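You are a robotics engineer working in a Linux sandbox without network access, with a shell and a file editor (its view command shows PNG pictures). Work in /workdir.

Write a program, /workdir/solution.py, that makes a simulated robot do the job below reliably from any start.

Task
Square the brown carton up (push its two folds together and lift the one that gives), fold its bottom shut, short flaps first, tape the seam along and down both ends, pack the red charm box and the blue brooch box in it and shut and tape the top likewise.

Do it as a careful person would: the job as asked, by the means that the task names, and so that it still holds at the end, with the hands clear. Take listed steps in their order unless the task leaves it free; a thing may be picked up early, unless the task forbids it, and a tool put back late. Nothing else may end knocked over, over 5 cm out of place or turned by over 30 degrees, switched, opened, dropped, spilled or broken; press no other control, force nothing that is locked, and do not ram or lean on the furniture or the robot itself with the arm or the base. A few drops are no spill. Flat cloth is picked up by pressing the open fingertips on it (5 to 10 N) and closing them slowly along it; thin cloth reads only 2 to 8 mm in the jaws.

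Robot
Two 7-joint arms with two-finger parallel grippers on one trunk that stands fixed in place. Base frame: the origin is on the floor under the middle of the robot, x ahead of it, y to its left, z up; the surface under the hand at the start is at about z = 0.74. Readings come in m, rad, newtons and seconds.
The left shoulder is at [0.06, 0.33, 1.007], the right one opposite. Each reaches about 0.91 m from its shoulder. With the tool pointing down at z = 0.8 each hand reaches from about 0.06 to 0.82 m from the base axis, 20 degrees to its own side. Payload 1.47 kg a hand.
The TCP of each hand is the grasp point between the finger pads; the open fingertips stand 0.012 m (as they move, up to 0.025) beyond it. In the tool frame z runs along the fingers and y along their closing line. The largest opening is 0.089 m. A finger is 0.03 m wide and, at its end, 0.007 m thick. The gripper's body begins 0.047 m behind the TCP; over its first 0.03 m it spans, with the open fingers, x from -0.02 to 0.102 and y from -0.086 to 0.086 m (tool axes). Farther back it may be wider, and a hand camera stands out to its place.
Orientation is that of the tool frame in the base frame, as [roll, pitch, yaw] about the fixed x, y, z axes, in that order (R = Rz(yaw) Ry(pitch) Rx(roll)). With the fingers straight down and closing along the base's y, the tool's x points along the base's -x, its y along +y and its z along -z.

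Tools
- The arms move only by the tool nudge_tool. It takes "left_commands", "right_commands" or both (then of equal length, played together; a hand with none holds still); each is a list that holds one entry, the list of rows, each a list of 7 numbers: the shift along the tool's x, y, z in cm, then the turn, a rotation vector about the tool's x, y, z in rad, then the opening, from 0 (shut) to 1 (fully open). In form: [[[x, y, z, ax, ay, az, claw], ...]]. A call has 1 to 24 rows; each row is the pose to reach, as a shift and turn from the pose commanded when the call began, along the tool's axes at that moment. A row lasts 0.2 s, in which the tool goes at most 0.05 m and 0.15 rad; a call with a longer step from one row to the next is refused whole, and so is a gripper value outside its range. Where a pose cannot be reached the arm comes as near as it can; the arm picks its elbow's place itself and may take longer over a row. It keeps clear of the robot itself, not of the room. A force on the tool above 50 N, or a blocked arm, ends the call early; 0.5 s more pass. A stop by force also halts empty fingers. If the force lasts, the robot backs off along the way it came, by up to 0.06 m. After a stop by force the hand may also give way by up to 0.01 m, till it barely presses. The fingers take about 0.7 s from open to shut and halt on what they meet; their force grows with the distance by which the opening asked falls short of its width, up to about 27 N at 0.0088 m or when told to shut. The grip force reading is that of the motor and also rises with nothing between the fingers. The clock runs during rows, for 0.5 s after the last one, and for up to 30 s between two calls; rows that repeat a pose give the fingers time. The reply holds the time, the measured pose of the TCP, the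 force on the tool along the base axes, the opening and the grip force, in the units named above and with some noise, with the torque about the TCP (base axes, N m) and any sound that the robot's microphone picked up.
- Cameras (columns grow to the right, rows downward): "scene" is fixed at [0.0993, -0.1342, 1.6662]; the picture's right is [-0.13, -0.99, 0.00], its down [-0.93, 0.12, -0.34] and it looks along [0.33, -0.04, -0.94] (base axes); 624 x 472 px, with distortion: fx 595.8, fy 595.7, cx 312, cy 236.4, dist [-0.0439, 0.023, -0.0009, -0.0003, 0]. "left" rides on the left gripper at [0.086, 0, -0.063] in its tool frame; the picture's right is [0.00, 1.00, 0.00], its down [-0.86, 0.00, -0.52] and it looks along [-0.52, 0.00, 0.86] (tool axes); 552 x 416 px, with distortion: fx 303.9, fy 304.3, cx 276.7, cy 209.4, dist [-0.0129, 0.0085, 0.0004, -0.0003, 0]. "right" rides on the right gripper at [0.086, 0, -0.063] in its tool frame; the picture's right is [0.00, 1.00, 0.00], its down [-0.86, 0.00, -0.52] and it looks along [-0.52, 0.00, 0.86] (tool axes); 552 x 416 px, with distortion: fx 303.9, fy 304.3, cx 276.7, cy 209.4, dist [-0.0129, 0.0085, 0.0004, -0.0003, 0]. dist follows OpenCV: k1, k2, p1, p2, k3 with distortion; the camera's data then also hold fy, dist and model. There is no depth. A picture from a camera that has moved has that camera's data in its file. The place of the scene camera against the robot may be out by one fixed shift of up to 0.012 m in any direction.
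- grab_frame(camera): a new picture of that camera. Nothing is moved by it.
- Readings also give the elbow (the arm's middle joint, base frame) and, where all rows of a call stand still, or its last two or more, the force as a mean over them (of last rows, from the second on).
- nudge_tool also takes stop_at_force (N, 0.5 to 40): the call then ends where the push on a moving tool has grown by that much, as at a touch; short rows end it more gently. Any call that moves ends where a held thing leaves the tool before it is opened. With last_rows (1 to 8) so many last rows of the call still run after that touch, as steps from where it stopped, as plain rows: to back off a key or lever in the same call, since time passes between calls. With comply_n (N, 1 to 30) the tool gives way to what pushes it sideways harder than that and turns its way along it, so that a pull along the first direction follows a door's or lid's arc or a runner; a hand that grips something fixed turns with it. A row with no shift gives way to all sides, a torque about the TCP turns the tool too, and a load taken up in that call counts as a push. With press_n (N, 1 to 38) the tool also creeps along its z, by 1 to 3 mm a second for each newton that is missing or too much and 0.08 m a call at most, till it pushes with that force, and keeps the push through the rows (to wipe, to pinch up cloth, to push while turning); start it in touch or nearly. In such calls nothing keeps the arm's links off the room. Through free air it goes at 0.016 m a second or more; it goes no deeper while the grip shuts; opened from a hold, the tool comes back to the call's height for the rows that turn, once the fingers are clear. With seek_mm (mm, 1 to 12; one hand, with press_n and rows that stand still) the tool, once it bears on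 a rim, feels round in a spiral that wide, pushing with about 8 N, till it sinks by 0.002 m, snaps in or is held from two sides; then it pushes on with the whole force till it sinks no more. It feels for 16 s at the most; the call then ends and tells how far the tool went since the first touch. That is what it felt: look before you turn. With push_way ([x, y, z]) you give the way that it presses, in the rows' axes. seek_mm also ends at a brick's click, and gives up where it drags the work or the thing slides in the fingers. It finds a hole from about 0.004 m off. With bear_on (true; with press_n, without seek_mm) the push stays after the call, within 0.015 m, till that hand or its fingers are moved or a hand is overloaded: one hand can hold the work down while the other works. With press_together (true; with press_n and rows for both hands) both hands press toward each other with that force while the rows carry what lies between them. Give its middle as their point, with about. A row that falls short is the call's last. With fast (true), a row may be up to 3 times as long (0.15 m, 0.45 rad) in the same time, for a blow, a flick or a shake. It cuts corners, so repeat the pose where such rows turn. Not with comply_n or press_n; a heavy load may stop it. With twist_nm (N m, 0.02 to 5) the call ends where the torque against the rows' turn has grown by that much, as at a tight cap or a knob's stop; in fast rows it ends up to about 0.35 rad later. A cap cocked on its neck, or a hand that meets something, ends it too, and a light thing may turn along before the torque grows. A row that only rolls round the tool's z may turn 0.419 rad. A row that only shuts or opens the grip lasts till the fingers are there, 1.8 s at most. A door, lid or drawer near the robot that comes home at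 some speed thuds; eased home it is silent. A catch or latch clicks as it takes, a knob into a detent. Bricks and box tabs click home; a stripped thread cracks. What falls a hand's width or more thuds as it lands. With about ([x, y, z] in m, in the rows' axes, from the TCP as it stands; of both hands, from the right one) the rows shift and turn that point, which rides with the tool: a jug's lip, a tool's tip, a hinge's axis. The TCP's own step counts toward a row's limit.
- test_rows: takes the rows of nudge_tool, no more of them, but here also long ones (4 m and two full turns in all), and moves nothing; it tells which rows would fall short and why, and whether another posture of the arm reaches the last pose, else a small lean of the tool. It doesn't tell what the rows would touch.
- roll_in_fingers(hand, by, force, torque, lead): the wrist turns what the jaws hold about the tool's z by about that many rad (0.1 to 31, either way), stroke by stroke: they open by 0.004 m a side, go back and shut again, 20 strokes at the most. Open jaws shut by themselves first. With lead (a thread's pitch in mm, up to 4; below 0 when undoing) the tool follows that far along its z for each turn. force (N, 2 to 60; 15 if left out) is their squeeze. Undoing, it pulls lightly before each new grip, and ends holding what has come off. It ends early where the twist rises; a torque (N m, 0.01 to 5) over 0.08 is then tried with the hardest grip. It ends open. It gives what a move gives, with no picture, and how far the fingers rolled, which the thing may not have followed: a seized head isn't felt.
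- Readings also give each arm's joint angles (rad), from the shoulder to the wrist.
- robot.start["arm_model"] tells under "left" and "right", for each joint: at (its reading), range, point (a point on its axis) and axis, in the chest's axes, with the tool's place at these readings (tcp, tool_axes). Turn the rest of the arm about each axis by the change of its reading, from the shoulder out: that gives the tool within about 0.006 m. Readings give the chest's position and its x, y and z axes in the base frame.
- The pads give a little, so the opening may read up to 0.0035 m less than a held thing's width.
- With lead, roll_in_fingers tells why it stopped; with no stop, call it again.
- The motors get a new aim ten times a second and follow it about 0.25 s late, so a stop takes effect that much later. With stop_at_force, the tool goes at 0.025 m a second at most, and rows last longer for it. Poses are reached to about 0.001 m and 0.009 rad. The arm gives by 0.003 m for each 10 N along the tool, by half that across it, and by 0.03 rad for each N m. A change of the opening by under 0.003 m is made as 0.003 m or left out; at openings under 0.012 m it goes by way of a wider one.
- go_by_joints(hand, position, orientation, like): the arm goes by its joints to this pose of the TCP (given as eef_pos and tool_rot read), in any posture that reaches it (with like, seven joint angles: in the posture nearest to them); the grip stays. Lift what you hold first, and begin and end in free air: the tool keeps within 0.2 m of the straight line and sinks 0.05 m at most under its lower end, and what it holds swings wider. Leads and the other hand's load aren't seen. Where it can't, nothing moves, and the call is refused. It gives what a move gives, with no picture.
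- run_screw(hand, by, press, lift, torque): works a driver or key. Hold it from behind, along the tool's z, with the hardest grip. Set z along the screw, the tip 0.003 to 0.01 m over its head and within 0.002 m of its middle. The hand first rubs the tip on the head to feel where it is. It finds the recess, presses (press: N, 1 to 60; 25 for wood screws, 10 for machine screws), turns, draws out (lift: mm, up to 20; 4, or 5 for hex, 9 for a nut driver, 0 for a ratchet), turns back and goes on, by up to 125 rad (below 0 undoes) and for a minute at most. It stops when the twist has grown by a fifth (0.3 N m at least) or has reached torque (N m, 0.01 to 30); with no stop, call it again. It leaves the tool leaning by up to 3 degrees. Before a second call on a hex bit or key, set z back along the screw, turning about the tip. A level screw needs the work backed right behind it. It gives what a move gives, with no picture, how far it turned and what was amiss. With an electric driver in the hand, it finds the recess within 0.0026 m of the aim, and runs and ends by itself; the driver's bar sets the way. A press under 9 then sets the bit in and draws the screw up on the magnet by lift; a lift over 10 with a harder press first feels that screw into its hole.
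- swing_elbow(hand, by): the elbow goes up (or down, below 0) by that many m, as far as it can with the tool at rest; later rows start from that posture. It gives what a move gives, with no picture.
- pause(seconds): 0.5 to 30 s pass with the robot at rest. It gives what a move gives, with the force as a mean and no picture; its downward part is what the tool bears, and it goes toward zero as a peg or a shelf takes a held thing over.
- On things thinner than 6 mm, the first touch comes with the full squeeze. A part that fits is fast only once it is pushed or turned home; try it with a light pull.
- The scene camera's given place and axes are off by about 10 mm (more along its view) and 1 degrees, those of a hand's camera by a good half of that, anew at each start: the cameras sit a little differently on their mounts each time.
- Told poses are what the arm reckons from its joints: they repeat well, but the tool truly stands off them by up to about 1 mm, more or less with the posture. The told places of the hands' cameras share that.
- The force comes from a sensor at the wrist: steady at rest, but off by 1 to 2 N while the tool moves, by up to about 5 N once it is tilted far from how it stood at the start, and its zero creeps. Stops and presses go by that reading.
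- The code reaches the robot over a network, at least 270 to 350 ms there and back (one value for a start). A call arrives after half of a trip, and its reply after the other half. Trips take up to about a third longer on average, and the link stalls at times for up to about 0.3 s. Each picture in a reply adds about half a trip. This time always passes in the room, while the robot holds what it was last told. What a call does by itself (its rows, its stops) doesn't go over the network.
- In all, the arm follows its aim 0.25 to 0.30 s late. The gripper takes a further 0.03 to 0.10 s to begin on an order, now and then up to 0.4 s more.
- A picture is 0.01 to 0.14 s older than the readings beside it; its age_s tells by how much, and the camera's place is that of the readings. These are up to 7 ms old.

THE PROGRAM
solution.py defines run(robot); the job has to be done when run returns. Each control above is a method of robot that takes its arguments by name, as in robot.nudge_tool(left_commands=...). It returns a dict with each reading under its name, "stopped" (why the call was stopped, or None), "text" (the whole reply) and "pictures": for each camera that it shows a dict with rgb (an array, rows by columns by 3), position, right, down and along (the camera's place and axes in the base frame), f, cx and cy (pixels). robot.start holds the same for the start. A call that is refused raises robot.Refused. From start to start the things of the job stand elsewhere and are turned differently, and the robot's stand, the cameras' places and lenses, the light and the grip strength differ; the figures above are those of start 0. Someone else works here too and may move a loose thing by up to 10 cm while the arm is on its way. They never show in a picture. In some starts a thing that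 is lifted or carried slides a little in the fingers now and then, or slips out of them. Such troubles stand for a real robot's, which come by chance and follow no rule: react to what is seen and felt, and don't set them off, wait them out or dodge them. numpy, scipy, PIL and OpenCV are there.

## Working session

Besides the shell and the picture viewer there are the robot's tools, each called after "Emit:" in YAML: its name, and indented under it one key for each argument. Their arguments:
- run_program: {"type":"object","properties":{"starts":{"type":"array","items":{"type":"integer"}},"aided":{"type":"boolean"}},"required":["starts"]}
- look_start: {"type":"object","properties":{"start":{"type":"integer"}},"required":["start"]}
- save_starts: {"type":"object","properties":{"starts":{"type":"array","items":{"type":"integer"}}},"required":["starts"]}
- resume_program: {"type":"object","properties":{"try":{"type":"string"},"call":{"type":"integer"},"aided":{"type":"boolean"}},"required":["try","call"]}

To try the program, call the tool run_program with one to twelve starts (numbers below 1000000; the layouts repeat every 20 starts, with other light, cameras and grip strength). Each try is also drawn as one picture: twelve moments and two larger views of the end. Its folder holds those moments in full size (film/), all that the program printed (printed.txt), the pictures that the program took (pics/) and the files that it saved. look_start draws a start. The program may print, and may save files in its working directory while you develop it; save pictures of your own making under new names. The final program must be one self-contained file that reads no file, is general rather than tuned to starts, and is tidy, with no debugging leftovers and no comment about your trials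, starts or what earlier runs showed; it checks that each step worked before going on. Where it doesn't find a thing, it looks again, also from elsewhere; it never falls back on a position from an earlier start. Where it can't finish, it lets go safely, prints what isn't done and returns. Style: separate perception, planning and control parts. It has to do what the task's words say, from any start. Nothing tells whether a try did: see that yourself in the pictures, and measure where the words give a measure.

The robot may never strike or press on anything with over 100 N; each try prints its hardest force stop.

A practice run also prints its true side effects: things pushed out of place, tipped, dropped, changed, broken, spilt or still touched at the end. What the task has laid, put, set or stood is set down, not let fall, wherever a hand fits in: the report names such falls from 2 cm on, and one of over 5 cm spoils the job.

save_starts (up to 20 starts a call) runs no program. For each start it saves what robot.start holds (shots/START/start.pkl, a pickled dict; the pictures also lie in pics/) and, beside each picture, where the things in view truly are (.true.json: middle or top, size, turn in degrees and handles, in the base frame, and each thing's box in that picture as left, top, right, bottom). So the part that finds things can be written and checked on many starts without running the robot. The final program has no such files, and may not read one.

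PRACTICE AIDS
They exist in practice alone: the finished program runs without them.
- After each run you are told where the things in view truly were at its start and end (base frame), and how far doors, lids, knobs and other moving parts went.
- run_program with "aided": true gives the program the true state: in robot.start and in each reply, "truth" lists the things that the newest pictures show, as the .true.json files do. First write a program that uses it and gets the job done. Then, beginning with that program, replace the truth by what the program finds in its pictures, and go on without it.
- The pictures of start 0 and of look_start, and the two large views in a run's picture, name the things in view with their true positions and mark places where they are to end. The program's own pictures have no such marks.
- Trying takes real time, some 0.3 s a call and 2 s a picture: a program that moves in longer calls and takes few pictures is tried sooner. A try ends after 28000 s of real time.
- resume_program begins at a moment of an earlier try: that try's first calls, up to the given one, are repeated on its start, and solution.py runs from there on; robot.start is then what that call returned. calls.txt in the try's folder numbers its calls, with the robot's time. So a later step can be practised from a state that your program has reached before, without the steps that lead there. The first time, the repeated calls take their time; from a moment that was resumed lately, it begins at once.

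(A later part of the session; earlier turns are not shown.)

```bash
cd /workdir && cat src/35_finding.py
```

```text
# ======================================================================================
# Perception: finding things
# ======================================================================================

CELL = 0.004
HIDDEN = 0.2


class Sighting(NamedTuple):
    """support is the share of the thing's outline that the pictures bear out, or HIDDEN if too little is in view."""
    thing: Thing
    support: float


def find_table(views):
    """The grey top, from its near edge and its sides."""
    xs, ys = np.arange(0.0, 1.3, 0.005), np.arange(-1.0, 0.8, 0.005)
    grid = level_grid(xs, ys, TABLE)
    bright = [view.sample(view.shade[..., 1], view.project(grid)) for view in views]
    greys = [colour_at([view], "grey", grid) for view in views]
    total = 0
    for shade, (grey, seen) in zip(bright, greys):
        usual = shade[(grey > 0.5) & (grid[..., 0] > 0.25) & (grid[..., 0] < 0.7)]
        if len(usual):
            total = total + grey * (shade > np.median(usual) - 0.55)
    top = np.float32(total / np.maximum(sum(seen for _, seen in greys), 1))

    def edge(profile, places, allowed):
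        """Where the top begins, and how sharply; beyond the rim of a thing on it there is more of the top."""
        step = np.convolve(profile, np.r_[np.ones(4), 0, -np.ones(4)] / 4, "same")
        beyond = np.max([np.roll(profile, cells) for cells in range(5, 30)], 0)
        index = np.argmax((step - 0.75 * beyond) * allowed)
        return places[index], step[index]

    best = None
    for yaw in np.arange(-20, 20.1, 0.5):
        turned = grid @ turn(UP, yaw).T
        off_stand = turned[..., 0] > 0.175
        image = View.sample(top, (turned[..., 1::-1] - (ys[0], xs[0])) / 0.005) * off_stand
        across, along = image[(xs > 0.3) & (xs < 0.85)].mean(0), image[:, (ys > -0.55) & (ys < 0.25)].mean(1)
        (near, right, left), steps = zip(edge(along, xs, (xs > 0.16) & (xs < 0.55)), edge(across, ys, ys < -0.25),
                                         edge(across[::-1], ys[::-1], ys[::-1] > 0))
        if best is None or sum(steps) > best[0]:
            best = sum(steps), Table(Pose(turn(UP, yaw) @ vec(near, right, 0), turn(UP, yaw)), left - right)
    return best[1] if best[0] > 0.9 else None


def find_leaflet(views, table):
    """Blocks round the leaflet that stands at the back, from the features on its face."""
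    i, j, a, b = matched_rays(views)
    p, R = np.array([view.pose.p for view in views]), np.array([view.pose.R for view in views])
    a, b, base = np.einsum("nij,nj->ni", R[i], a), np.einsum("nij,nj->ni", R[j], b), p[j] - p[i]
    normal = np.cross(a, b)
    points = p[i] + a * ((np.cross(base, b) * normal).sum(1) / (normal ** 2).sum(1))[:, None]
    sure = (norm(normal) > 0.2) & (np.abs((base * unit(normal)).sum(1)) < 0.002)
    points = points[sure & (points[:, 2] > TABLE + 0.02) & (points[:, 2] < TABLE + 0.3) & (table.inset(points) > 0)]
    if len(points) < 30:
        return None
    terms = np.c_[np.ones(len(points)), points[:, 1], points[:, 2] - TABLE]
    picks = np.random.default_rng(0).integers(len(points), size=(200, 3))
    planes = (np.linalg.pinv(terms[picks]) @ points[picks, :1])[..., 0]
    face = np.abs(planes @ terms.T - points[:, 0]) < 0.005
    face = face[face.sum(1).argmax()]
    foot, drift, slant = np.linalg.lstsq(terms[face], points[face, 0], rcond=None)[0]
    axes = frame(UP, vec(1, -drift, 0))
    sideways = np.percentile((points[face] - vec(foot, 0, 0)) @ axes[:, 1], (0.5, 99.5))
    half = max(LEAFLET_SIZE[1] / 2, LEAFLET_SIZE[1] - 0.02 - np.ptp(sideways) / 2)
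    stand = Pose(vec(foot, 0, TABLE) + axes[:, 1] * sideways.mean(), axes)
    lean = np.degrees(np.arctan(slant * axes[0, 0]))
    front = Pose(stand.p, axes @ turn(vec(0, 1, 0), lean))
    return [Block.between((0, -half, 0), (0.06, half, LEAFLET_SIZE[2] / cos(lean)), front),
            Block.between((0.1, -half, 0), (LEAFLET_SIZE[0], half, LEAFLET_SIZE[2] * 0.75), stand)]


def likely_places(views, thing, centre, reach, yaws, table, count):
    """The thing at the few places and turns where its colours fit best."""
    marks = thing.marks()
    pad = int(max(norm(mark.points).max() for mark in marks) / CELL) + 2
    cells = 2 * int(reach / CELL / 2)
    xs, ys = (c + CELL * np.arange(-cells - pad, cells + pad + 1) for c in centre[:2])
    scores = np.zeros((len(yaws), cells + 1, cells + 1), np.float32)
    for mark in marks:
        grid = level_grid(xs, ys, mark.z)
        image = np.float32(colour_at(views, mark.colour, grid)[0] * (table.inset(grid) > -0.03))
        image = cv2.GaussianBlur(image, (0, 0), 0.8) * (mark.weight / len(mark.points))
        for score, yaw in zip(scores, yaws):
            for i, j in np.round(mark.points @ turn(UP, yaw)[:2, :2].T / CELL).astype(int) + pad:
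                score += image[i:i + 2 * cells + 1:2, j:j + 2 * cells + 1:2]
    places = []
    for _ in range(count):
        k, i, j = np.unravel_index(scores.argmax(), scores.shape)
        if scores[k, i, j] > 0.2:
            places.append(thing.placed(vec(xs[pad + 2 * i], ys[pad + 2 * j]), yaws[k]))
        scores[np.abs(wrap(yaws - yaws[k])) < 9, max(i - 1, 0):i + 2, max(j - 1, 0):j + 2] = 0
    return places


def outline(view, solids):
    """Points along the solids' outline in a view: two vertex numbers, share, outward normal, colour."""
    vertices = np.concatenate([solid.vertices for solid in solids])
    pixels, depths = np.float32(view.project(vertices)), (vertices - view.pose.p) @ view.pose.R[:, 2]
    covered = {solid.colour: np.zeros(view.clear.shape, np.uint8) for solid in solids}
    rows, first = [], 0
    for solid in solids:
        own = slice(first, first + len(solid.vertices))
        ring, first = first + cv2.convexHull(pixels[own], returnPoints=False)[:, 0], own.stop
        if depths[own].min() < 0.02 or not solid.shows_to(view.pose.p):
            continue
        cv2.fillConvexPoly(covered[solid.colour], np.int32(pixels[ring] * 16), 1, cv2.LINE_8, 4)
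        for a, b in zip(ring, np.roll(ring, -1)):
            dx, dy = pixels[b] - pixels[a]
            count = int(np.hypot(dx, dy) / 6 + 0.6) * bool(solid.colour)
            rows += [(a, b, (k + 0.5) / count, dy, -dx, list(covered).index(solid.colour)) for k in range(count)]
    rows = np.array(rows).reshape(-1, 6)
    a, b, share, normals = rows[:, 0].astype(int), rows[:, 1].astype(int), rows[:, 2:3], unit(rows[:, 3:5])
    colours = np.array(list(covered))[rows[:, 5].astype(int)]
    at = view.project(vertices[a] * (1 - share) + vertices[b] * share)
    keep = np.minimum(view.sample(view.clear, at + 5 * normals), view.sample(view.clear, at - 5 * normals)) > 0.99
    for colour, mask in covered.items():
        outside = view.sample(mask, at + 2.2 * normals) + view.sample(mask, at + 5 * normals) == 0
        keep &= outside | (colours != colour) & bool(colour)
    return a[keep], b[keep], share[keep], normals[keep], colours[keep]


def nearest_edges(view, at, normals, colours, window):
    """How many pixels outward the colour really ends, and how clearly."""
    offsets = np.arange(-window - 4, window + 4.1, 0.5)
    pixels = at[:, None] + normals[:, None] * offsets[:, None]
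    tangents = normals[:, None, ::-1] * (1, -1)
    rgb = 1 + sum(view.sample(view.soft, pixels + k * tangents) for k in (-1.5, 0, 1.5)) / 3
    like = np.zeros(pixels.shape[:2])
    for colour in set(colours):
        like[colours == colour] = view.sample(view.likeness(colour), pixels[colours == colour])
    change, usual = rgb[:, 10:-6] - rgb[:, 6:-10], rgb[:, 8:-8]
    lighter = (change * unit(usual)).sum(-1)
    strength = np.hypot(norm(change - lighter[..., None] * unit(usual)), 0.2 * lighter) / norm(usual)
    inside = np.maximum.reduce([like[:, k:k - 16] for k in (0, 2, 4)])
    outside = np.maximum(like[:, 13:-3], like[:, 15:-1])
    visible = view.sample(view.clear, pixels[:, 8:-8] + 3 * normals[:, None])
    clarity = strength * inside * visible * (1 - 0.85 * outside)
    peak = (clarity / (1 + (offsets[8:-8] / (1.5 * window)) ** 2)).argmax(1)
    near = strength * (np.abs(np.arange(strength.shape[1]) - peak[:, None]) <= 3)
    near = np.maximum(near - 0.6 * near.max(1, keepdims=True), 0) + 1e-12
    return near @ offsets[8:-8] / near.sum(1), np.clip(clarity[np.arange(len(peak)), peak] / 0.03, 0, 1)


def fit_outline(views, solids_for, doubts, windows=(12, 8, 5, 3, 3)):
    """The changes, of about the size of doubts, with which a model's outline lies on the pictures' edges."""
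    x, support = np.zeros(len(doubts)), 0.0
    for window in windows:
        solids = solids_for(x * doubts)
        shapes = np.array([np.concatenate([solid.vertices for solid in solids_for((x + nudge) * doubts)])
                           for nudge in np.r_[np.zeros((1, len(x))), 0.01 * np.eye(len(x))]])
        found = []
        for view in views:
            a, b, share, normals, colours = outline(view, solids)
            if len(a) > 3:
                at = view.project(shapes[:, a] * (1 - share) + shapes[:, b] * share)
                slopes = ((at[1:] - at[0]) * normals).sum(-1).T / 0.01
                found.append((slopes, *nearest_edges(view, at[0], normals, colours, window)))
        if sum(len(f[0]) for f in found) < 20:
            return x * doubts, HIDDEN
        slopes, gaps, clarity = map(np.concatenate, zip(*found))
        step = np.zeros(len(x))
        for scale in (window, window / 2, window / 3, window / 3):
            weight = 0.2 * clarity / (1 + ((gaps - slopes @ step) / scale) ** 2) ** 2
            step = np.linalg.solve(slopes.T * weight @ slopes + np.eye(len(x)), slopes.T @ (weight * gaps) - x)
        x = x + step
        support = float(np.mean((clarity > 0.4) & (np.abs(gaps - slopes @ step) < 2)))
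    return x * doubts, support


def refine(views, thing):
    change, support = fit_outline(views, lambda x: thing.varied(x).solids(), thing.doubts())
    return Sighting(thing.varied(change), support)


def bare_share(views, thing):
    """The share of a thing's silhouette in which the pictures show the bare table."""
    bare = []
    for view in views:
        covered = np.zeros(view.clear.shape, np.uint8)
        for solid in sorted(thing.solids(), key=lambda solid: not solid.colour):
            cv2.fillConvexPoly(covered, cv2.convexHull(np.int32(view.project(solid.vertices))), int(bool(solid.colour)))
        bare.append(view.likeness("grey")[cv2.erode(covered, np.ones((5, 5))) * view.clear > 0])
    return np.concatenate(bare).sum() / (1 + sum(map(len, bare)))


def refine_held(views, thing, pinch):
    """A thing in the jaws may have slid along the pads, which lie across its y, and turned about the pinch.

    The fit's other changes only take up the camera's errors.
    """
    def slid(x):
        R = from_rotvec(x[3:])
        return replace(thing, pose=thing.pose.carry(Pose(pinch - R @ pinch + x[:3], R)))

    def fitted(widest, droop):
        start = vec(0, 0, 0, 0, np.radians(droop), 0)
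        windows = [window for window in (40, 24, 12, 8, 5, 5) if window <= widest]
        change, support = fit_outline(views, lambda x: slid(start + x).solids(), doubts, windows)
        return start + change, support

    doubts, fits = vec(0.01, 0.0007, 0.004, 0.008, 0.1, 0.008), []
    for droop in (0, 10, -10, 20, -20, 30):
        if all(support < 0.5 for _, support in fits):
            fits += [fitted(widest, droop) for widest in (8, 24, 40)]
    change, support = next(fit for fit in fits if fit[1] > max(support for _, support in fits) - 0.05)
    return Sighting(slid(change * (1, 0, 1, 0, 1, 0)), support)


def find(views, thing, table, reach=None, turns=180):
    """The best sighting of a thing within reach of where it is thought to be, or else on the whole table."""
    centre = thing.pose.p if reach else table.pose.points(vec(TABLE_DEPTH / 2, table.width / 2, 0))
    yaws = thing.yaw + np.arange(-turns, turns + 1, 5.0)
    guesses = likely_places(views, thing, centre, reach or table.width / 2 + 0.05, yaws, table, 3 if reach else 6)
    return max((refine(views, guess) for guess in guesses + [thing] * bool(reach)),
               key=lambda sighting: sighting.support, default=Sighting(thing, 0.0))


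def right_way_round(views, flat):
    """A flat carton's outline fits two ways; the slots of its upper layer tell which is true."""
    def slot_darkness(carton):
        level = Pose(at_height(carton.pose.p, TABLE + 0.01), turn(UP, carton.yaw))
        spots = level.points(level_grid(np.arange(-0.044, -0.017, 0.001), np.r_[-115:-55:5, 60:120:5] / 1000, 0.0))
        depth = 0.0
        for view in views:
            pixels = view.project(spots)
            seen = view.sample(view.clear, pixels).min(0) > 0.99
            if seen.sum() > 5:
                profile = view.sample(view.shade[..., 1], pixels)[:, seen].mean(1)
                depth += np.median(profile) - profile.min()
        return depth

    return refine(views, max((flat, flat.moved(0, 0, 180)), key=slot_darkness))


def tape_shown(views, carton, end=0):
    """For stretches of the seam, or of the end at 1 or -1, whether tape shows there; None where no view tells.

    Tape differs in tint from the card beside it.
    """
    up = carton.upper_end * UP
    if end:
        normal, middles = end * X, [end * X * (HALF_LENGTH + BOARD) + up * height for height in (0.038, 0.024, 0.009)]
    else:
        normal, middles = up, [X * along + up * (LONG_HINGE + BOARD) for along in np.linspace(-0.094, 0.094, 10)]
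    across = vec(-0.055, -0.047, -0.014, -0.008, 0.008, 0.014, 0.047, 0.055)[:, None, None] * Y
    verdicts = []
    for middle in middles:
        patch = carton.pose.points(middle + across + np.linspace(-0.004, 0.004, 5)[:, None] * np.cross(Y, normal))
        contrasts = []
        for view in views:
            pixels = view.project(patch)
            facing = unit(view.pose.p - carton.pose.points(middle)) @ carton.pose.R @ normal
            if facing > 0.35 and view.sample(view.clear, pixels).min() > 0.99:
                tints = view.sample(view.tint, pixels).mean(1)
                contrasts.append(norm(tints[2:6] - tints[[0, 1, 6, 7]].mean(0)).min())
        verdicts.append(bool(max(contrasts) > 0.055) if contrasts else None)
    return verdicts


def shows_inside(views, carton, box, packed):
    """Whether a good part of a box's lid shows in the carton, or more of its floor is covered than by those packed."""
    spots = level_grid(np.arange(-HALF_LENGTH, HALF_LENGTH, CELL), np.arange(-HALF_WIDTH, HALF_WIDTH, CELL), 0.032)
    spots = at_height(carton.pose.p, carton.floor_height) + spots @ turn(UP, carton.yaw).T

    def area(*colours):
        return max(sum(colour_at([view], colour, spots)[0].sum() for colour in colours) for view in views) * CELL ** 2

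    taken = sum(4 * known.half[:2].prod() for known in packed)
    return area(box.colour) > 0.15 * BOX_SIZES[box.colour][:2].prod() or area(*BOX_SIZES, "cream") > taken + 0.003
```

```bash
cd /workdir && cat src/40_watching.py src/78_worker.py
```

```text
# ======================================================================================
# Perception: keeping track
# ======================================================================================


def enough_support(thing):
    if isinstance(thing, Gun) and (thing.upper_side > 0 or thing.propped):
        return 0.55
    return 0.6 if isinstance(thing, Carton) else 0.4


def believed(sighting):
    return sighting.support >= enough_support(sighting.thing)


class Eyes:
    """Takes pictures and corrects them by what is known of each camera."""

    def __init__(self, hands):
        self.hands, self.mounts, self.greys = hands, {}, {}

    def calibrate(self, views):
        self.mounts = calibrate(views)
        for camera, mount in self.mounts.items():
            self.greys[camera] = table_tint([view.correct(mount, (0, 0)) for view in views if view.camera == camera])
        for view in views:
            self.corrected(view)

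    def corrected(self, view):
        return view.correct(self.mounts[view.camera], self.greys[view.camera])

    def look(self, *cameras):
        return [self.corrected(self.hands.picture(camera)) for camera in cameras or ("scene", *SIDES)]


def first_world(views):
    """The table and all that is on it, from pictures alone."""
    table = find_table(views)
    leaflet = table and find_leaflet(views, table)
    if not table:
        raise Setback("the table was not found")
    world = World(table, leaflet or [Block.between((0.34, 0, 0), (TABLE_DEPTH, table.width, TABLE + 0.28), table.pose)])
    for thing in (Carton.flat(), Gun.lying(), Box.lying("red"), Box.lying("blue")):
        sighting = find([view.without(distractions(world, thing)) for view in views], thing, table)
        if not believed(sighting):
            raise Setback(f"the {thing.name} was not found")
        world.things[thing.name] = sighting.thing
    world.things["carton"] = right_way_round(views, world.things["carton"]).thing
    return world


def distractions(world, thing):
    """Blocks round the other things, which may hide a small thing or be taken for it."""
    others = [known for name, known in world.things.items() if thing.name not in (name, "carton")]
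    return [block for known in others for block in known.blocks()]


def unhidden(views, world, thing):
    """The views, blind where other things are in front of a thing."""
    def in_front(view, block):
        return block.distance(np.linspace(thing.skin(), view.pose.p, 60)).min() < 0.015

    return [view.without([block for block in distractions(world, thing) if in_front(view, block)]) for view in views]


def follow_up(views, world, guesses, anywhere=False):
    """The best sighting of a thing that is in one of some states: where it is expected, near there, or anywhere."""
    def merit(sighting):
        """A box's pale base looks like the table, so that does not count against it."""
        return sighting.support - (0 if isinstance(sighting.thing, Box) else 4 * bare_share(views, sighting.thing))

    def best_of(sightings):
        return max(sightings, key=lambda sighting: merit(sighting) + 0.04 * (sighting is sightings[0]))

    def doubtful(sighting):
        return sighting.support < enough_support(sighting.thing) + 0.15

    views = [view.without(distractions(world, guesses[0])) for view in views]
    area = world.table.widened(0.15 if isinstance(guesses[0], Gun) else 0.0)
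    best = best_of([refine(views, guess) for guess in guesses])
    if doubtful(best):
        best = best_of([find(views, guess, area, 0.13, 60) for guess in guesses])
    if anywhere:
        best = best_of([best] + [find(views, guess, area) for guess in guesses + guesses[0].upsets()])
    if anywhere and doubtful(best):
        propped = [find(views, guess, area) for guess in guesses[0].proppings()]
        best = best_of([best] + [seen for seen in propped if believed(seen) and seen.support > best.support + 0.15])
    return best


def has_moved(views, world, thing):
    """Whether a thing is not where it is expected, or else fits clearly better elsewhere."""
    here, best = refine(unhidden(views, world, thing), thing), follow_up(views, world, [thing])
    likelier = best if best.support > here.support + 0.15 else here
    return here.support < HIDDEN or likelier.thing.distance(thing) > 0.018


def adjusted(poses, planned, actual):
    """Poses with the same offset, in the tool's own axes, as an actual pose has from a planned one."""
    offset = planned.inverse().carry(actual)
    return [pose.carry(offset).gripping(pose.grip) for pose in poses]


class Worker:
    """Plays the skills' paths, given by side and stage, and feels whether they take hold."""

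    def __init__(self, hands):
        self.hands = hands

    def play(self, paths, *stages, step=0.02, guard=None, patience=3):
        """With a guard the hands go slowly, and it is a setback if they meet that much more force."""
        poses = {side: sum((path[stage] for stage in stages), []) for side, path in paths.items()}
        stop = self.hands.follow(poses, step, patience, **({"stop_at_force": guard} if guard else {}))
        if stop:
            raise Setback(stop)

    def approach(self, paths, *stages):
        self.play(paths, *stages, guard=12)

    def forces(self, paths):
        self.hands.rest()
        return {side: self.hands.force(side) for side in paths}

    def press(self, paths, stage, ways, force, give, later=(), step=0.008):
        """Play a stage that ends in touch, set the push, and pass on to later stages how far that took the hands."""
        unloaded = self.forces(paths)
        self.play(paths, stage, step=step)
        if self.hands.bear(ways, force, unloaded, give) < 0.5 * force:
            raise Setback("the hand met nothing to press on")
        for side, path in paths.items():
            path.update({name: adjusted(path[name], path[stage][-1], self.hands.aim[side]) for name in later})

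    def drag(self, paths):
        for side, path in paths.items():
            self.press({side: path}, "touch", {side: -UP}, 7.0, 0.0004, ["slide"], step=0.004)
        self.play(paths, "slide", step=0.012)
        self.play(paths, "leave")

    def square(self, paths):
        self.approach(paths, "down")
        unloaded = self.forces(paths)
        self.play(paths, "pop", step=0.005)
        if max(norm(self.hands.force(side) - unloaded[side]) for side in paths) > 21:
            self.play(paths, "down", "near", "hover", step=0.01)
            raise Setback("the fold did not give")
        self.play(paths, "rise", step=0.01)
        self.play(paths, "pin", step=0.005)
        if max(self.hands.force(side)[2] - unloaded[side][2] for side in paths) < 9:
            raise Setback("the hand did not pin the carton")
        self.play(paths, "overfold")
        self.play(paths, "back", step=0.015)
        self.play(paths, "leave", step=0.015)

    def tip(self, paths):
        ways = {side: unit(path["pinch"][0].p - path["near"][0].p) for side, path in paths.items()}
        self.press(paths, "pinch", ways, 9.0, 0.0006, ["turn", "down"], step=0.01)
        self.play(paths, "turn", step=0.025)
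        self.play(paths, "down", "release", step=0.008)
        self.play(paths, "leave", step=0.03)

    def carry(self, paths):
        (side, path), = paths.items()
        self.hands.grip(side, path["carry"][0].grip)
        if not self.hands.holds(side):
            raise Setback("the grip did not take hold")
        self.play(paths, "carry", step=0.015, patience=0)
        self.play(paths, "down", step=0.008)
        self.hands.grip(side, path["release"][0].grip)
        self.play(paths, "leave")

    def fold_short(self, paths):
        """Flaps that come to rest on what is packed are folded far enough."""
        self.play({side: {"fold": path["fold"][:-2]} for side, path in paths.items()}, "fold", guard=20)
        self.hands.follow({side: path["fold"][-2:] for side, path in paths.items()}, stop_at_force=7)
        self.play(paths, "back", "leave")

    def fold_long(self, paths):
        self.play(paths, "hold", guard=25)
        self.play(paths, "first", guard=35)
        self.play(paths, "cross")
        self.play(paths, "second", guard=35)
        self.play(paths, "back", "leave")

    def grasp(self, paths, width):
        (side, path), = paths.items()
        self.hands.grip(side, path["lift"][0].grip)
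        if not self.hands.holds(side) or abs(self.hands.opening(side) - width + 0.001) > 0.0045:
            self.hands.grip(side, path["near"][0].grip)
            self.play(paths, "hover")
            raise Setback("the grip did not take hold")

    def set_down(self, paths, firm=False):
        """Lower what is held till it stands, and let go; if it meets something early, take it up again.

        Set down firmly, a thing that hangs askew in the fingers is righted by the table.
        """
        (side, path), = paths.items()
        self.play(paths, "hover")
        if not self.hands.move(side, *path["near"], step=0.01, stop_at_force=10.0 if firm else 4.0):
            self.hands.move(side, path["down"][0].shifted(-UP * 0.01), step=0.002, stop_at_force=3.0)
        if not self.hands.holds(side):
            raise Setback("the hand lost what it held")
        if self.hands.aim[side].p[2] > path["down"][0].p[2] + 0.022:
            raise Setback("something is in the way of what is set down")
        self.hands.load[side] = NO_LOAD
        self.hands.grip(side, path["release"][0].grip)
        self.play(paths, "leave", step=0.015)

    def set_down_here(self, side, open_grip):
        """Lower what is held straight down, and let go only if something bears it."""
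        stop = self.hands.shift(side, UP * (TABLE - self.hands.aim[side].p[2]), step=0.005, stop_at_force=3.0)
        if stop and not self.hands.fell_short(side):
            self.hands.load[side] = NO_LOAD
            self.hands.grip(side, open_grip)
            self.hands.shift(side, UP * HOVER, step=0.015)

    @contextmanager
    def holding(self, paths):
        """Keep the left hand pressed on the lid meanwhile."""
        self.play(paths, "hover")
        self.press(paths, "press", {"left": -UP}, 12.0, 0.0005)
        yield
        self.play(paths, "hover")

    def withdraw(self, carton):
        """Let go of the carton, and raise the hands from wherever they are till they are clear of it."""
        block, = carton.blocks()
        height, paths = block.corners()[:, 2].max() + 0.06, {}
        for side in SIDES:
            loaded = len(self.hands.load[side])
            if self.hands.holds(side) and not loaded:
                self.hands.shift(side, -UP * 0.025, step=0.002, stop_at_force=3.0)
                self.hands.grip(side, 0.5)
            aim = self.hands.aim[side]
            lowest = aim.points(self.hands.spheres(side)[:, :3])[:, 2].min()
            if lowest < height:
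                outside = block.distance(aim.p) > -0.005 and not loaded
                back = aim.shifted(UP * 0.005 + unit(at_height(aim.p - block.centre, 0)) * 0.02 * outside)
                paths[side] = [back, back.shifted(UP * (height - lowest))]
        for side in [*paths] * 2:
            self.hands.move(side, paths[side].pop(0), step=0.01, stop_at_force=15.0)
```

```bash
cd /workdir && sed -n 270,502p src/80_job.py
```

```text
        if self.carton.long_flaps.min() < LONG_FOLDED:
            self.work_on_carton(self.tactics.fold_long, self.worker.fold_long, lambda carton: [
                carton.folded(90, angles) for angles in (LONG_REST, (LONG_REST, 0), (0, LONG_REST))])
        if self.carton.long_flaps.min() < LONG_FOLDED:
            raise Setback("the long flaps did not fold")

    def pick_up_gun(self, side):
        self.pick_up(Gun.name, partial(self.tactics.take_gun, side=side), GUN_GRASP, HANDLE_HIGH[1] - HANDLE_LOW[1],
                     gun_load(GUN_GRASP))

    def right_gun(self):
        """The left hand takes a gun that it can pass to the right one; any other is set right where it is."""
        gun = self.locate(Gun.name)
        home = self.homes.get(Gun.name, gun)
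        if self.tactics.take_gun(gun, "left") and self.tactics.passing_place(home):
            self.pick_up_gun("left")
        else:
            self.set_right(Gun.name, partial(self.tactics.right_gun, home=home), self.worker.carry)

    def take_gun(self):
        for _ in range(ATTEMPTS):
            if "left" in self.held:
                self.put_down("left", self.tactics.passing_place(self.homes[Gun.name]))
            if "right" in self.held:
                return
            if self.tactics.take_gun(self.locate(Gun.name)):
                return self.pick_up_gun("right")
            self.right_gun()
        raise Cramped("the hands have no room at the tape gun")

    def tape(self, end):
        if not self.is_taped(end):
            self.lay_tape(end)
            self.mover.retire("left")
            self.put_gun_back()
            if not self.is_taped(end):
                raise Setback("the tape does not cover the seam and both ends")
        self.expect(self.carton.sealed())
        self.rips.clear()

    def lay_tape(self, end):
        if self.carton.upper_end != end or not self.tactics.tape(self.carton):
            self.put_gun_back()
            self.fold_long(end)
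            self.make_room(self.tactics.for_taping)
        self.take_gun()
        plans = self.tactics.tape(self.carton)
        if not plans:
            raise Setback("the seam is out of the gun's reach")
        rolling, shut, steady = plans
        self.mover.begin(rolling, self.carton)
        self.mover.begin(shut, self.carton)
        views = self.look("scene", "left")
        sighting = refine(views, self.carton)
        if sighting.support < 0.4 or sighting.thing.distance(self.carton) > 0.015:
            raise Setback("the carton has moved")
        self.expect(refine(views + self.views, self.carton).thing)
        grasp, (direction,) = self.sound_grasp("right", 0.025), rolling.tracks["right"].choice
        taper = Taper(self.worker, taping(self.carton, grasp, direction), direction, self.rips)
        self.expect(self.carton.folded(90, 90), self.carton.folded(90, LONG_REST))
        with self.worker.holding(shut.paths(self.carton)):
            taper.start()
        self.mover.stand_by("left")
        taper.cross()
        self.mover.begin(steady, self.carton)
        with self.worker.holding(steady.paths(self.carton)):
            taper.finish()

    def is_taped(self, end):
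        return self.carton.upper_end == end and self.carton.long_flaps.min() > SHUT and not self.tape_is_missing()

    def tape_is_missing(self):
        """An end that the pictures leave in doubt is looked at from close by; out of reach, the sound has to tell."""
        carton = self.carton
        for end in BOTH_WAYS:
            wall = level_frame(carton, carton.lid_height - 0.03, end).carry(Pose(X * HALF_LENGTH, np.eye(3)))
            eyes = [wall.points(vec(x, y, z)) for x, z in ((0.17, 0.22), (0.11, 0.2), (0.12, 0.27))
                    for y in (0, 0.1, -0.1)]
            if not all(tape_shown(self.views, carton, end)):
                if any(self.mover.point_camera("left", eye, wall.p) for eye in eyes):
                    self.views += self.look("left")
        self.mover.stand_by()
        shown = {end: tape_shown(self.views, carton, end) for end in (0, *BOTH_WAYS)}
        return (any(False in stretches for stretches in shown.values())
                or any(None in shown[end] and self.rips[end] < len(shown[end]) for end in BOTH_WAYS))

    def put_gun_back(self):
        home = self.homes.get(Gun.name)
        if home and (self.held or not self.locate(Gun.name).lies_like(home)):
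            self.take_gun()
            self.put_down("right")
            if not self.locate(Gun.name).lies_like(home):
                raise Setback("the tape gun is not in its place")
        self.homes.pop(Gun.name, None)

    def take_box(self, name):
        if not self.held:
            box = self.locate(name)
            self.pick_up(name, self.tactics.take_box, box_grasp(box), 2 * box.half[1], box_load(box))
        return next(iter(self.held))

    def is_hemmed_in(self, box):
        return not (box.on_end or self.tactics.take_box(box)) and self.tactics.draw_out(box) is not None

    def draw_out(self, name):
        self.set_right(name, self.tactics.draw_out, self.worker.drag)
        self.review(name)

    def make_way(self):
        """Do the first of these that applies.

        Put down what is held, take the carton away from a fallen gun, draw out a box that is hemmed in,
        or put the nearest box further off.
        """
        for side in self.held:
            return self.put_down(side)
        home = self.homes.get(Gun.name)
        if home and self.tactics.carry_aside(self.carton, home, 0.02):
            return self.carry_carton(partial(self.tactics.carry_aside, home=home))
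        for box in filter(self.is_hemmed_in, self.world.boxes):
            return self.draw_out(box.name)
        for box in sorted(self.world.boxes, key=lambda box: box.blocks()[0].distance(self.world.middle)):
            take = self.tactics.take_box(box)
            there = take and self.tactics.out_of_the_way(box, *take.tracks)
            if there:
                return self.put_down(self.take_box(box.name), there)

    def for_packing(self, carton):
        return self.tactics.for_packing(carton, [self.berth_way] if self.packed else BERTH_WAYS)

    def prepare_packing(self):
        self.turn_up(TOP)
        self.make_room(self.for_packing)
        plans = self.for_packing(self.carton)
        if worst(plans) == np.inf:
            raise Cramped("the carton cannot be packed where it stands")
        self.berth_way, = (track.choice for track in plans[0].tracks.values())

    def is_inside(self, box):
        """Look into the carton for a box, from right above it if it does not show at once."""
        if shows_inside(self.views, self.carton, box, self.packed):
            return True
        for side in SIDES:
            if self.mover.point_camera(side, at_height(self.carton.pose.p, TABLE + 0.4), self.carton.pose.p):
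                return shows_inside(self.look(side), self.carton, box, self.packed)
        return False

    def ready_box(self, name):
        """See to it that a box lies so that a hand can take it and bring it into the carton."""
        for _ in range(3):
            if self.is_hemmed_in(self.locate(name)):
                self.draw_out(name)
            if self.carton.upper_end != TOP or worst(self.tactics.for_packing(self.carton, [self.berth_way])) > HARD:
                self.prepare_packing()
            if not self.locate(name).on_end:
                return
            self.set_right(name, self.tactics.lay_down, self.worker.carry)

    def put_in(self, name):
        """Bring a box into the carton; till it has been seen there, it counts as lost."""
        if not self.held:
            self.ready_box(name)
        side = self.take_box(name)
        box = self.held[side].thing
        self.approach("carton", lambda carton: self.tactics.pack(carton, box, side, self.berth_way))
        grasp = self.sound_grasp(side, 0.011)
        self.worker.set_down({side: packing(self.carton, box, grasp, *self.berth_way)})
        self.lost[name] = self.let_go(side)
        self.stand_back()

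    def pack(self, name):
        if name not in self.lost or not self.is_inside(self.lost[name]):
            self.put_in(name)
            if not self.is_inside(self.lost[name]):
                raise Setback(f"the {name} is not in the carton")
        self.mover.stand_by()
        self.packed.append(self.lost.pop(name))
        self.update()

    def steps(self):
        def closing(name, end):
            return [(f"fold the {name}'s short flaps", partial(self.fold_short, end)),
                    (f"fold the {name}'s long flaps", partial(self.fold_long, end)),
                    ("take the tape gun", self.take_gun),
                    (f"tape the {name}", partial(self.tape, end)),
                    ("put the tape gun back", self.put_gun_back)]

        return [("find the things", self.survey),
                ("square the carton up", self.square),
                ("turn its bottom up", partial(self.turn_up, BOTTOM)),
                *closing("bottom", BOTTOM),
                ("turn its top up", partial(self.turn_up, TOP)),
                ("set it ready for packing", self.prepare_packing),
                ("pack the red box", partial(self.pack, "red box")),
                ("pack the blue box", partial(self.pack, "blue box")),
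                *closing("top", TOP)]

    def attempt(self, name, step):
        """Try a step till it works; tells whether it did."""
        trouble = None
        for _ in range(ATTEMPTS):
            try:
                if trouble:
                    self.recover()
                if isinstance(trouble, Cramped):
                    self.make_way()
                step()
                return True
            except self.troubles as setback:
                trouble = setback
                print(f"Could not {name} yet: {setback}")
        return False

    def give_up(self):
        """Get clear, and put down what is held: where it lay, or else right below the hand."""
        with suppress(*self.troubles):
            self.recover()
        for side in list(self.held):
            with suppress(*self.troubles):
                self.put_down(side)
        for side, held in self.held.items():
            with suppress(*self.troubles):
                self.worker.set_down_here(side, held.open_grip)

    def do(self):
        steps = self.steps()
        while steps and self.attempt(*steps[0]):
            del steps[0]
        if steps:
            self.give_up()
            print("Not done:", "; ".join(name for name, _ in steps))
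```

```bash
cd /workdir && cat runs/121_start300/printed.txt | tail -30; ls runs/121_start300 | head; grep -n "class Gun" -A95 src/25_things.py | head -150
```

```text
Could not tape the top yet: the right arm did not get through: stopped (right hand): the held thing left the tool; the commanded pose is now the measured one
Could not put the tape gun back yet: the hands have no room at the tape gun
Could not put the tape gun back yet: the hands have no room at the tape gun
Could not put the tape gun back yet: the hands have no room at the tape gun
Could not put the tape gun back yet: the hands have no room at the tape gun
Could not put the tape gun back yet: the hands have no room at the tape gun
Not done: put the tape gun back
calls.txt
film
film.png
pics
printed.txt
solution.py
142:class Gun(Thing):
143-    """The origin is the middle of the roller; x points to the nose, y to the roll, z along the roller.
144-
145-    One that is propped lies or leans on something, at any height and tilt.
146-    """
147-    propped: bool = False
148-    name = "tape gun"
149-    PLATE = ((0.006, -0.005), (0.006, 0.006), (-0.076, 0.074), (-0.18, 0.07), (-0.18, 0.012))
150-    SPHERES = np.array([(-0.008, 0.006, 0, 0.030), (-0.045, 0.022, 0, 0.034)]
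151-                       + [(*centre, 0.036) for centre in circle(ROLL_CENTRE, 0.027, 6)]
152-                       + [(x, 0.033, 0, 0.021) for x in (-0.185, -0.22, -0.255, -0.285)])
153-
154-    @classmethod
155-    def lying(cls):
156-        return cls(Pose(vec(0, 0, TABLE + GUN_HALF_WIDTH), np.eye(3)))
157-
158-    @property
159-    def upper_side(self):
160-        """Which end of the roller is up, or 0 while it stands."""
161-        return int(np.round(self.pose.R[2, 2]))
162-
163-    @property
164-    def roll_centre(self):
165-        return self.pose.points(ROLL_CENTRE)
166-
167-    def lies_like(self, other):
168-        return (self.upper_side, self.propped) == (other.upper_side, other.propped) and self.distance(other) < 0.04
169-
170-    def upsets(self):
171-        """On either side, on its roller and on its roll."""
172-        rests = ((0, 0, GUN_HALF_WIDTH), (180, 0, 0.025), (90, -6.6, ROLLER), (-90, -21, 0.147))
173-        return [Gun(Pose(at_height(self.pose.p, TABLE + z), turn(UP, self.yaw) @ turn(Y, pitch) @ turn(X, roll)))
174-                for roll, pitch, z in rests]
175-
176-    def proppings(self):
177-        def propped(roll, pitch, height):
178-            gun = Gun(Pose(self.pose.p, turn(Y, pitch) @ turn(X, roll)))
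179-            return Gun(gun.pose.shifted(UP * (TABLE + height - gun.skin()[:, 2].min())), propped=True)
180-
181-        ways = ((0, 0.015), (0, 0.1), (25, 0.0), (-25, 0.0), (55, 0.0))
182-        return [propped(roll, *way) for roll in (0, 90, 180, -90) for way in ways]
183-
184-    def settled(self):
185-        """The same, resting on the table in the way that is nearest."""
186-        rests = [rest for rest in self.upsets() if rest.upper_side == self.upper_side]
187-        return max(rests, key=lambda rest: rest.pose.R[2] @ self.pose.R[2])
188-
189-    def varied(self, x):
190-        if not self.propped:
191-            return super().varied(x)
192-        R, pivot = from_rotvec(x[3:]), self.roll_centre
193-        return replace(self, pose=Pose(pivot + x[:3] + R @ (self.pose.p - pivot), R @ self.pose.R))
194-
195-    def doubts(self):
196-        return np.repeat((0.02, 0.2), 3) if self.propped else super().doubts()
197-
198-    def skin(self):
199-        return np.concatenate([block.corners() for block in self.blocks()])
200-
201-    def rolled(self, by):
202-        """A gun that lies on a side, turned about its length round the edge that stays on the table."""
203-        R = turn(heading(self.yaw), by)
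204-        pivot = at_height(min(self.skin(), key=lambda corner: R[2] @ corner), TABLE)
205-        return Gun(Pose(pivot + R @ (self.pose.p - pivot), R @ self.pose.R))
206-
207-    def blocks(self):
208-        z = GUN_HALF_WIDTH
209-        roll = [Block(self.roll_centre, self.pose.R @ turn(UP, a), vec(0.053, 0.022, z)) for a in (0, 45, 90, 135)]
210-        return roll + [Block.between((-0.295, 0.021, -z), (-0.16, 0.046, 0.017), self.pose),
211-                       Block.between((-0.07, -0.012, -z), (0.012, 0.04, z), self.pose)]
212-
213-    def solids(self):
214-        """Either its hub or its plate is in view; both have as many vertices, so a fit can go from one to the other."""
215-        def disc(radius, low, high):
216-            return self.pose.points(np.concatenate([circle(ROLL_CENTRE + UP * z, radius) for z in (low, high)]))
217-
218-        hub = disc(0.037, 0.024, 0.025)
219-        plate = self.pose.points(np.resize([(*corner, -GUN_HALF_WIDTH) for corner in self.PLATE], hub.shape))
220-        side = Solid(plate) if self.pose.R[2, 2] < -0.7 else Solid(hub, "red")
221-        return [Solid(disc(ROLL_RADIUS, -0.024, 0.024), "orange"), side,
222-                Solid(Block.between(HANDLE_LOW, HANDLE_HIGH, self.pose).corners(), "red")]
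223-
224-    def marks(self):
225-        def mark(colour, local, above, weight):
226-            points = local @ self.pose.R.T @ turn(UP, self.yaw)
227-            return Mark(colour, self.pose.p[2] + points[:, 2].mean() + above, points[:, :2], weight)
228-
229-        handle = mark("red", np.linspace((-0.285, 0.033, 0), (-0.185, 0.033, 0), 12), 0.012, 0.4)
230-        if not self.upper_side:
231-            return [handle, mark("orange", ROLL_CENTRE + rectangle(0.03, 0.014) @ (X, UP), 0.045, 0.6)]
232-        return [handle, mark("orange", circle(ROLL_CENTRE, 0.046), 0.024, 0.4),
233-                mark("red", circle(ROLL_CENTRE, 0.028), 0.024, 0.2)]
234-
235-
236-@dataclass(frozen=True)
237-class Carton(Thing):
```

```bash
cd /workdir && sed -n 1,270p src/80_job.py
```

```text
# ======================================================================================
# The job
# ======================================================================================

ATTEMPTS = 5
UNMOVED = 0.006
COMPUTING_ERRORS = ArithmeticError, LookupError, ValueError, cv2.error


class Held(NamedTuple):
    """A thing as it lay, the pose on it at which the tool took it, and the opening that frees it."""
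    thing: Thing
    grasp: Pose
    open_grip: float


class Bench:
    """Keeps track of where things are, and brings the hands to them."""

    def __init__(self, robot):
        self.hands = Hands(robot)
        self.planner = Planner(self.hands.arms)
        self.eyes, self.mover, self.worker = Eyes(self.hands), Mover(self.hands, self.planner), Worker(self.hands)
        self.world, self.rounds = None, 0
        self.views, self.rivals = [], []
        self.held, self.lost, self.doubted, self.homes = {}, {}, {}, {}

    @property
    def carton(self):
        return self.world.things["carton"]

    @property
    def tactics(self):
        return Tactics(self.planner, self.world)

    def adopt(self, world):
        self.world, self.mover.blocks, self.mover.middle = world, world.blocks, world.middle

    def expect(self, carton, *rivals):
        """Note the state that the carton should be in, and others that it may be in instead."""
        self.world.things["carton"], self.rivals = carton, list(rivals)

    def in_hand(self, side):
        thing, grasp, _ = self.held[side]
        return replace(thing, pose=self.hands.pose(side).carry(grasp.inverse()))

    def look(self, *cameras):
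        hiding = [block for side in self.held for block in self.in_hand(side).blocks()]
        return [view.without(hiding) for view in self.eyes.look(*cameras)]

    def tour(self):
        """Bring the free hands' cameras to one viewpoint after another, a little elsewhere each time round."""
        shift = 0.05 * heading(110 * self.rounds) * bool(self.rounds)
        self.rounds += 1
        self.mover.stand_by()
        for side in [side for side in SIDES if side not in self.held]:
            out = self.hands.arms[side].mirror
            y = out * 0.25 - 0.1
            for eye, target, rolls in (((0.33, y, 1.2), (0.62, -0.12, TABLE), (150, 180, 210)),
                                       ((0.38, y - out * 0.22, 1.22), (0.62, out * 0.1 - 0.1, TABLE), (90, -90)),
                                       ((0.36, y - out * 0.05, 1.19), (0.7, -0.12, 0.8), (0,)),
                                       ((0.42, y, 1.28), (0.48, y - out * 0.06, TABLE), (0,))):
                if self.mover.point_camera(side, eye + shift, vec(*target), rolls):
                    yield side
            self.mover.stand_by(side)
        yield from ("scene", *SIDES)

    def survey(self):
        """Look at the table from many places, which also tells how the cameras sit."""
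        self.views = [self.hands.picture(camera) for camera in self.tour()]
        self.eyes.calibrate(self.views)
        self.adopt(first_world(self.views))

    def update(self, sought=()):
        """Take over what the latest views show; returns the names of the things that they do."""
        seen = set()
        for name, thing in {**self.world.things, **self.lost}.items():
            guesses = [thing, *self.rivals] if name == "carton" else [thing]
            sighting = follow_up(self.views, self.world, guesses, name in sought or name in self.lost)
            if believed(sighting):
                self.world.things[name] = sighting.thing
                self.lost.pop(name, None)
                seen.add(name)
        return seen

    def stand_back(self):
        self.mover.stand_by()
        self.views = self.look()

    def review(self, *wanted):
        """See where everything is; look from other places for the carton and what else is wanted."""
        self.stand_back()
        missing = {"carton", *wanted} - self.update()
        if missing:
            self.views = [view for camera in self.tour() for view in self.look(camera)]
            missing -= self.update(missing)
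        if missing:
            raise Setback(f"the {missing.pop()} was not found")
        self.rivals = []

    def locate(self, name):
        if name in self.lost:
            self.review(name)
        return self.world.things[name]

    def approach(self, name, planning):
        """Bring the hands over a thing that is still where it was seen; returns the plan and its paths.

        The hands hide much of it there, so less is asked of that view each time a free one shows it unmoved.
        """
        plan, confirmed = None, 0
        for _ in range(ATTEMPTS):
            thing = self.locate(name)
            plan = plan if confirmed else planning(thing)
            if not plan:
                raise Cramped(f"the hands have no room at the {name}")
            self.mover.begin(plan, thing)
            views = unhidden(self.look("scene", *plan.tracks), self.world, thing)
            sighting = refine(views, thing)
            clear = sighting.support >= enough_support(thing) * (0.6 if confirmed else 1.0)
            there = clear and sighting.thing.distance(thing) < (0.02 if confirmed else 0.01)
            if there:
                thing = self.world.things[name] = refine(views + unhidden(self.views, self.world, thing), thing).thing
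            if there or confirmed > 1:
                paths = plan.paths(thing)
                self.worker.play(paths, "hover")
                return plan, paths
            self.review(name)
            confirmed = confirmed + 1 if self.world.things[name].distance(thing) < UNMOVED else 0
        raise Setback(f"the {name} does not keep still")

    def close_in(self, name, planning):
        """Go on till the hands all but touch the thing, and take a last look, unless that has misled here before."""
        plan, paths = self.approach(name, planning)
        self.worker.approach(paths, "near")
        thing, doubted = self.world.things[name], self.doubted.pop(name, None)
        misleading = doubted and doubted.distance(thing) < UNMOVED
        if not misleading and has_moved(self.look("scene", *paths), self.world, thing):
            self.doubted[name] = thing
            self.worker.approach(paths, "hover")
            raise Setback(f"the {name} has moved")
        return plan, paths

    def work_on_carton(self, planning, action, outcomes=None):
        """Do something to the carton and see what has become of it; outcomes gives its likely states."""
        plan, paths = self.close_in("carton", planning)
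        self.expect(*(outcomes(self.carton) if outcomes else [plan.goal]), self.carton)
        action(paths)
        self.review()

    def set_right(self, name, planning, action):
        """Turn or shift a thing that lies badly; how it then lies is to be seen anew."""
        plan, paths = self.approach(name, planning)
        self.worker.approach(paths, "near")
        self.lost[name] = self.world.things[name] = plan.goal
        action(paths)

    def pick_up(self, name, planning, grasp, width, load):
        paths = self.close_in(name, planning)[1]
        (side, path), = paths.items()
        self.worker.grasp(paths, width)
        self.hands.load[side], self.mover.cares[side] = load, carrying_cares(grasp, self.world.table)
        self.held[side] = Held(self.world.things.pop(name), grasp, path["near"][0].grip)
        self.homes.setdefault(name, self.held[side].thing)
        self.worker.play(paths, "lift", step=0.012)
        self.mover.lifted[side] = self.hands.joints(side)

    def present_grasp(self, side):
        """The tool's pose on the thing that it holds, which may have slid in the fingers; None if too far to tell."""
        if not self.hands.holds(side):
            raise Setback("the hand lost what it held")
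        thing, grasp, _ = self.held[side]
        if thing.upper_side < 1:
            return grasp
        sighting = refine_held(self.eyes.look(side), self.in_hand(side), grasp.p)
        if sighting.support < 0.3:
            return None
        return sighting.thing.pose.inverse().carry(self.hands.pose(side)).gripping(grasp.grip)

    def sound_grasp(self, side, leeway):
        """The present grasp; what has slid too far is put down, to be taken anew."""
        grasp, held, palm = self.present_grasp(side), self.held[side], vec(0, 0, -0.1)
        if not grasp or norm(grasp.points(palm) - held.grasp.points(palm)) > leeway:
            self.mover.stand_by(other(side))
            self.put_down(side)
            raise Setback(f"the {held.thing.name} had slid in the fingers")
        return grasp

    def put_down(self, side, there=None):
        """Put what is held at a place; with none given, the gun goes to its own and a box to where it lay."""
        thing, grasp, open_grip = self.held[side]
        there = there or (self.homes[thing.name] if isinstance(thing, Gun) else thing)
        plan = self.tactics.put_back(there, side, grasp, open_grip, near=self.hands.joints(side))
        if not plan:
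            raise Setback(f"the place for the {there.name} is out of reach")
        self.mover.begin(plan, there)
        self.worker.set_down({side: putting_back(there, self.present_grasp(side) or grasp, open_grip)}, firm=True)
        self.let_go(side)
        self.world.things[there.name] = there
        self.review(there.name)

    def let_go(self, side):
        self.hands.load[side], self.mover.cares[side] = NO_LOAD, ()
        self.mover.lifted.pop(side, None)
        return self.held.pop(side).thing

    def recover(self):
        """After a setback, get clear and see how things stand."""
        for side in [side for side in self.held if not self.hands.holds(side)]:
            thing = self.let_go(side)
            self.lost[thing.name] = thing
        if self.world:
            self.worker.withdraw(self.carton)
            self.review()


class Job(Bench):
    """Each step looks, plans, acts and checks; after a Setback it can be run again."""

    def __init__(self, robot):
        super().__init__(robot)
        self.berth_way, self.packed, self.rips = None, [], Counter()
        self.troubles = Setback, robot.Refused, *COMPUTING_ERRORS

    def square(self):
        for limit in (EASY, HARD, HARD):
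            if self.carton.skew < 45 and worst([self.tactics.square(self.carton)]) > limit:
                self.work_on_carton(self.tactics.drag_to_square, self.worker.drag)
        if self.carton.skew < SQUARE_ENOUGH:
            self.work_on_carton(self.tactics.square, self.worker.square,
                                lambda carton: [carton.opened(skew) for skew in (84, 70, 50, 30)])
        if self.carton.skew < SQUARE_ENOUGH:
            raise Setback("the carton is not square")

    def turn_up(self, end):
        def need(carton):
            return [self.tactics.fold_short(carton) if end == BOTTOM else self.tactics.carry(carton, carton, 0.02)]

        for _ in range(6):
            if self.carton.upper_end == end:
                return
            self.work_on_carton(lambda carton: self.tactics.tip_toward(carton, end, need), self.worker.tip)
        raise Setback("the carton did not turn over")

    def carry_carton(self, planning):
        action = self.worker.tip if self.carton.long_flaps.max() > LONG_FOLDED else self.worker.carry
        self.work_on_carton(partial(planning, lift=0.005 if self.packed else 0.02), action)

    def make_room(self, need):
        """Carry the carton to where what comes next is easy, unless it is so already."""
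        for limit in (EASY, HARD):
            if worst(need(self.carton)) > limit:
                self.carry_carton(partial(self.tactics.carry_for, need=need))

    def fold_short(self, end):
        self.turn_up(end)
        for deepest in SHORT_FOLD + vec(0, 10):
            if self.carton.short_flaps.min() < SHORT_FOLDED:
                if not self.tactics.fold_short(self.carton):
                    self.make_room(lambda carton: [self.tactics.fold_short(carton)])
                self.work_on_carton(partial(self.tactics.fold_short, deepest=deepest), self.worker.fold_short,
                                    lambda carton: [carton.folded(angle) for angle in (SHORT_REST, SHORT_REST / 2)])
        if self.carton.short_flaps.min() < SHORT_FOLDED:
            raise Setback("the short flaps did not stay down")

    def fold_long(self, end):
        self.fold_short(end)
        if self.carton.long_flaps.max() < LONG_FOLDED:
            self.make_room(self.tactics.for_taping)
        if self.carton.long_flaps.min() < LONG_FOLDED:
```

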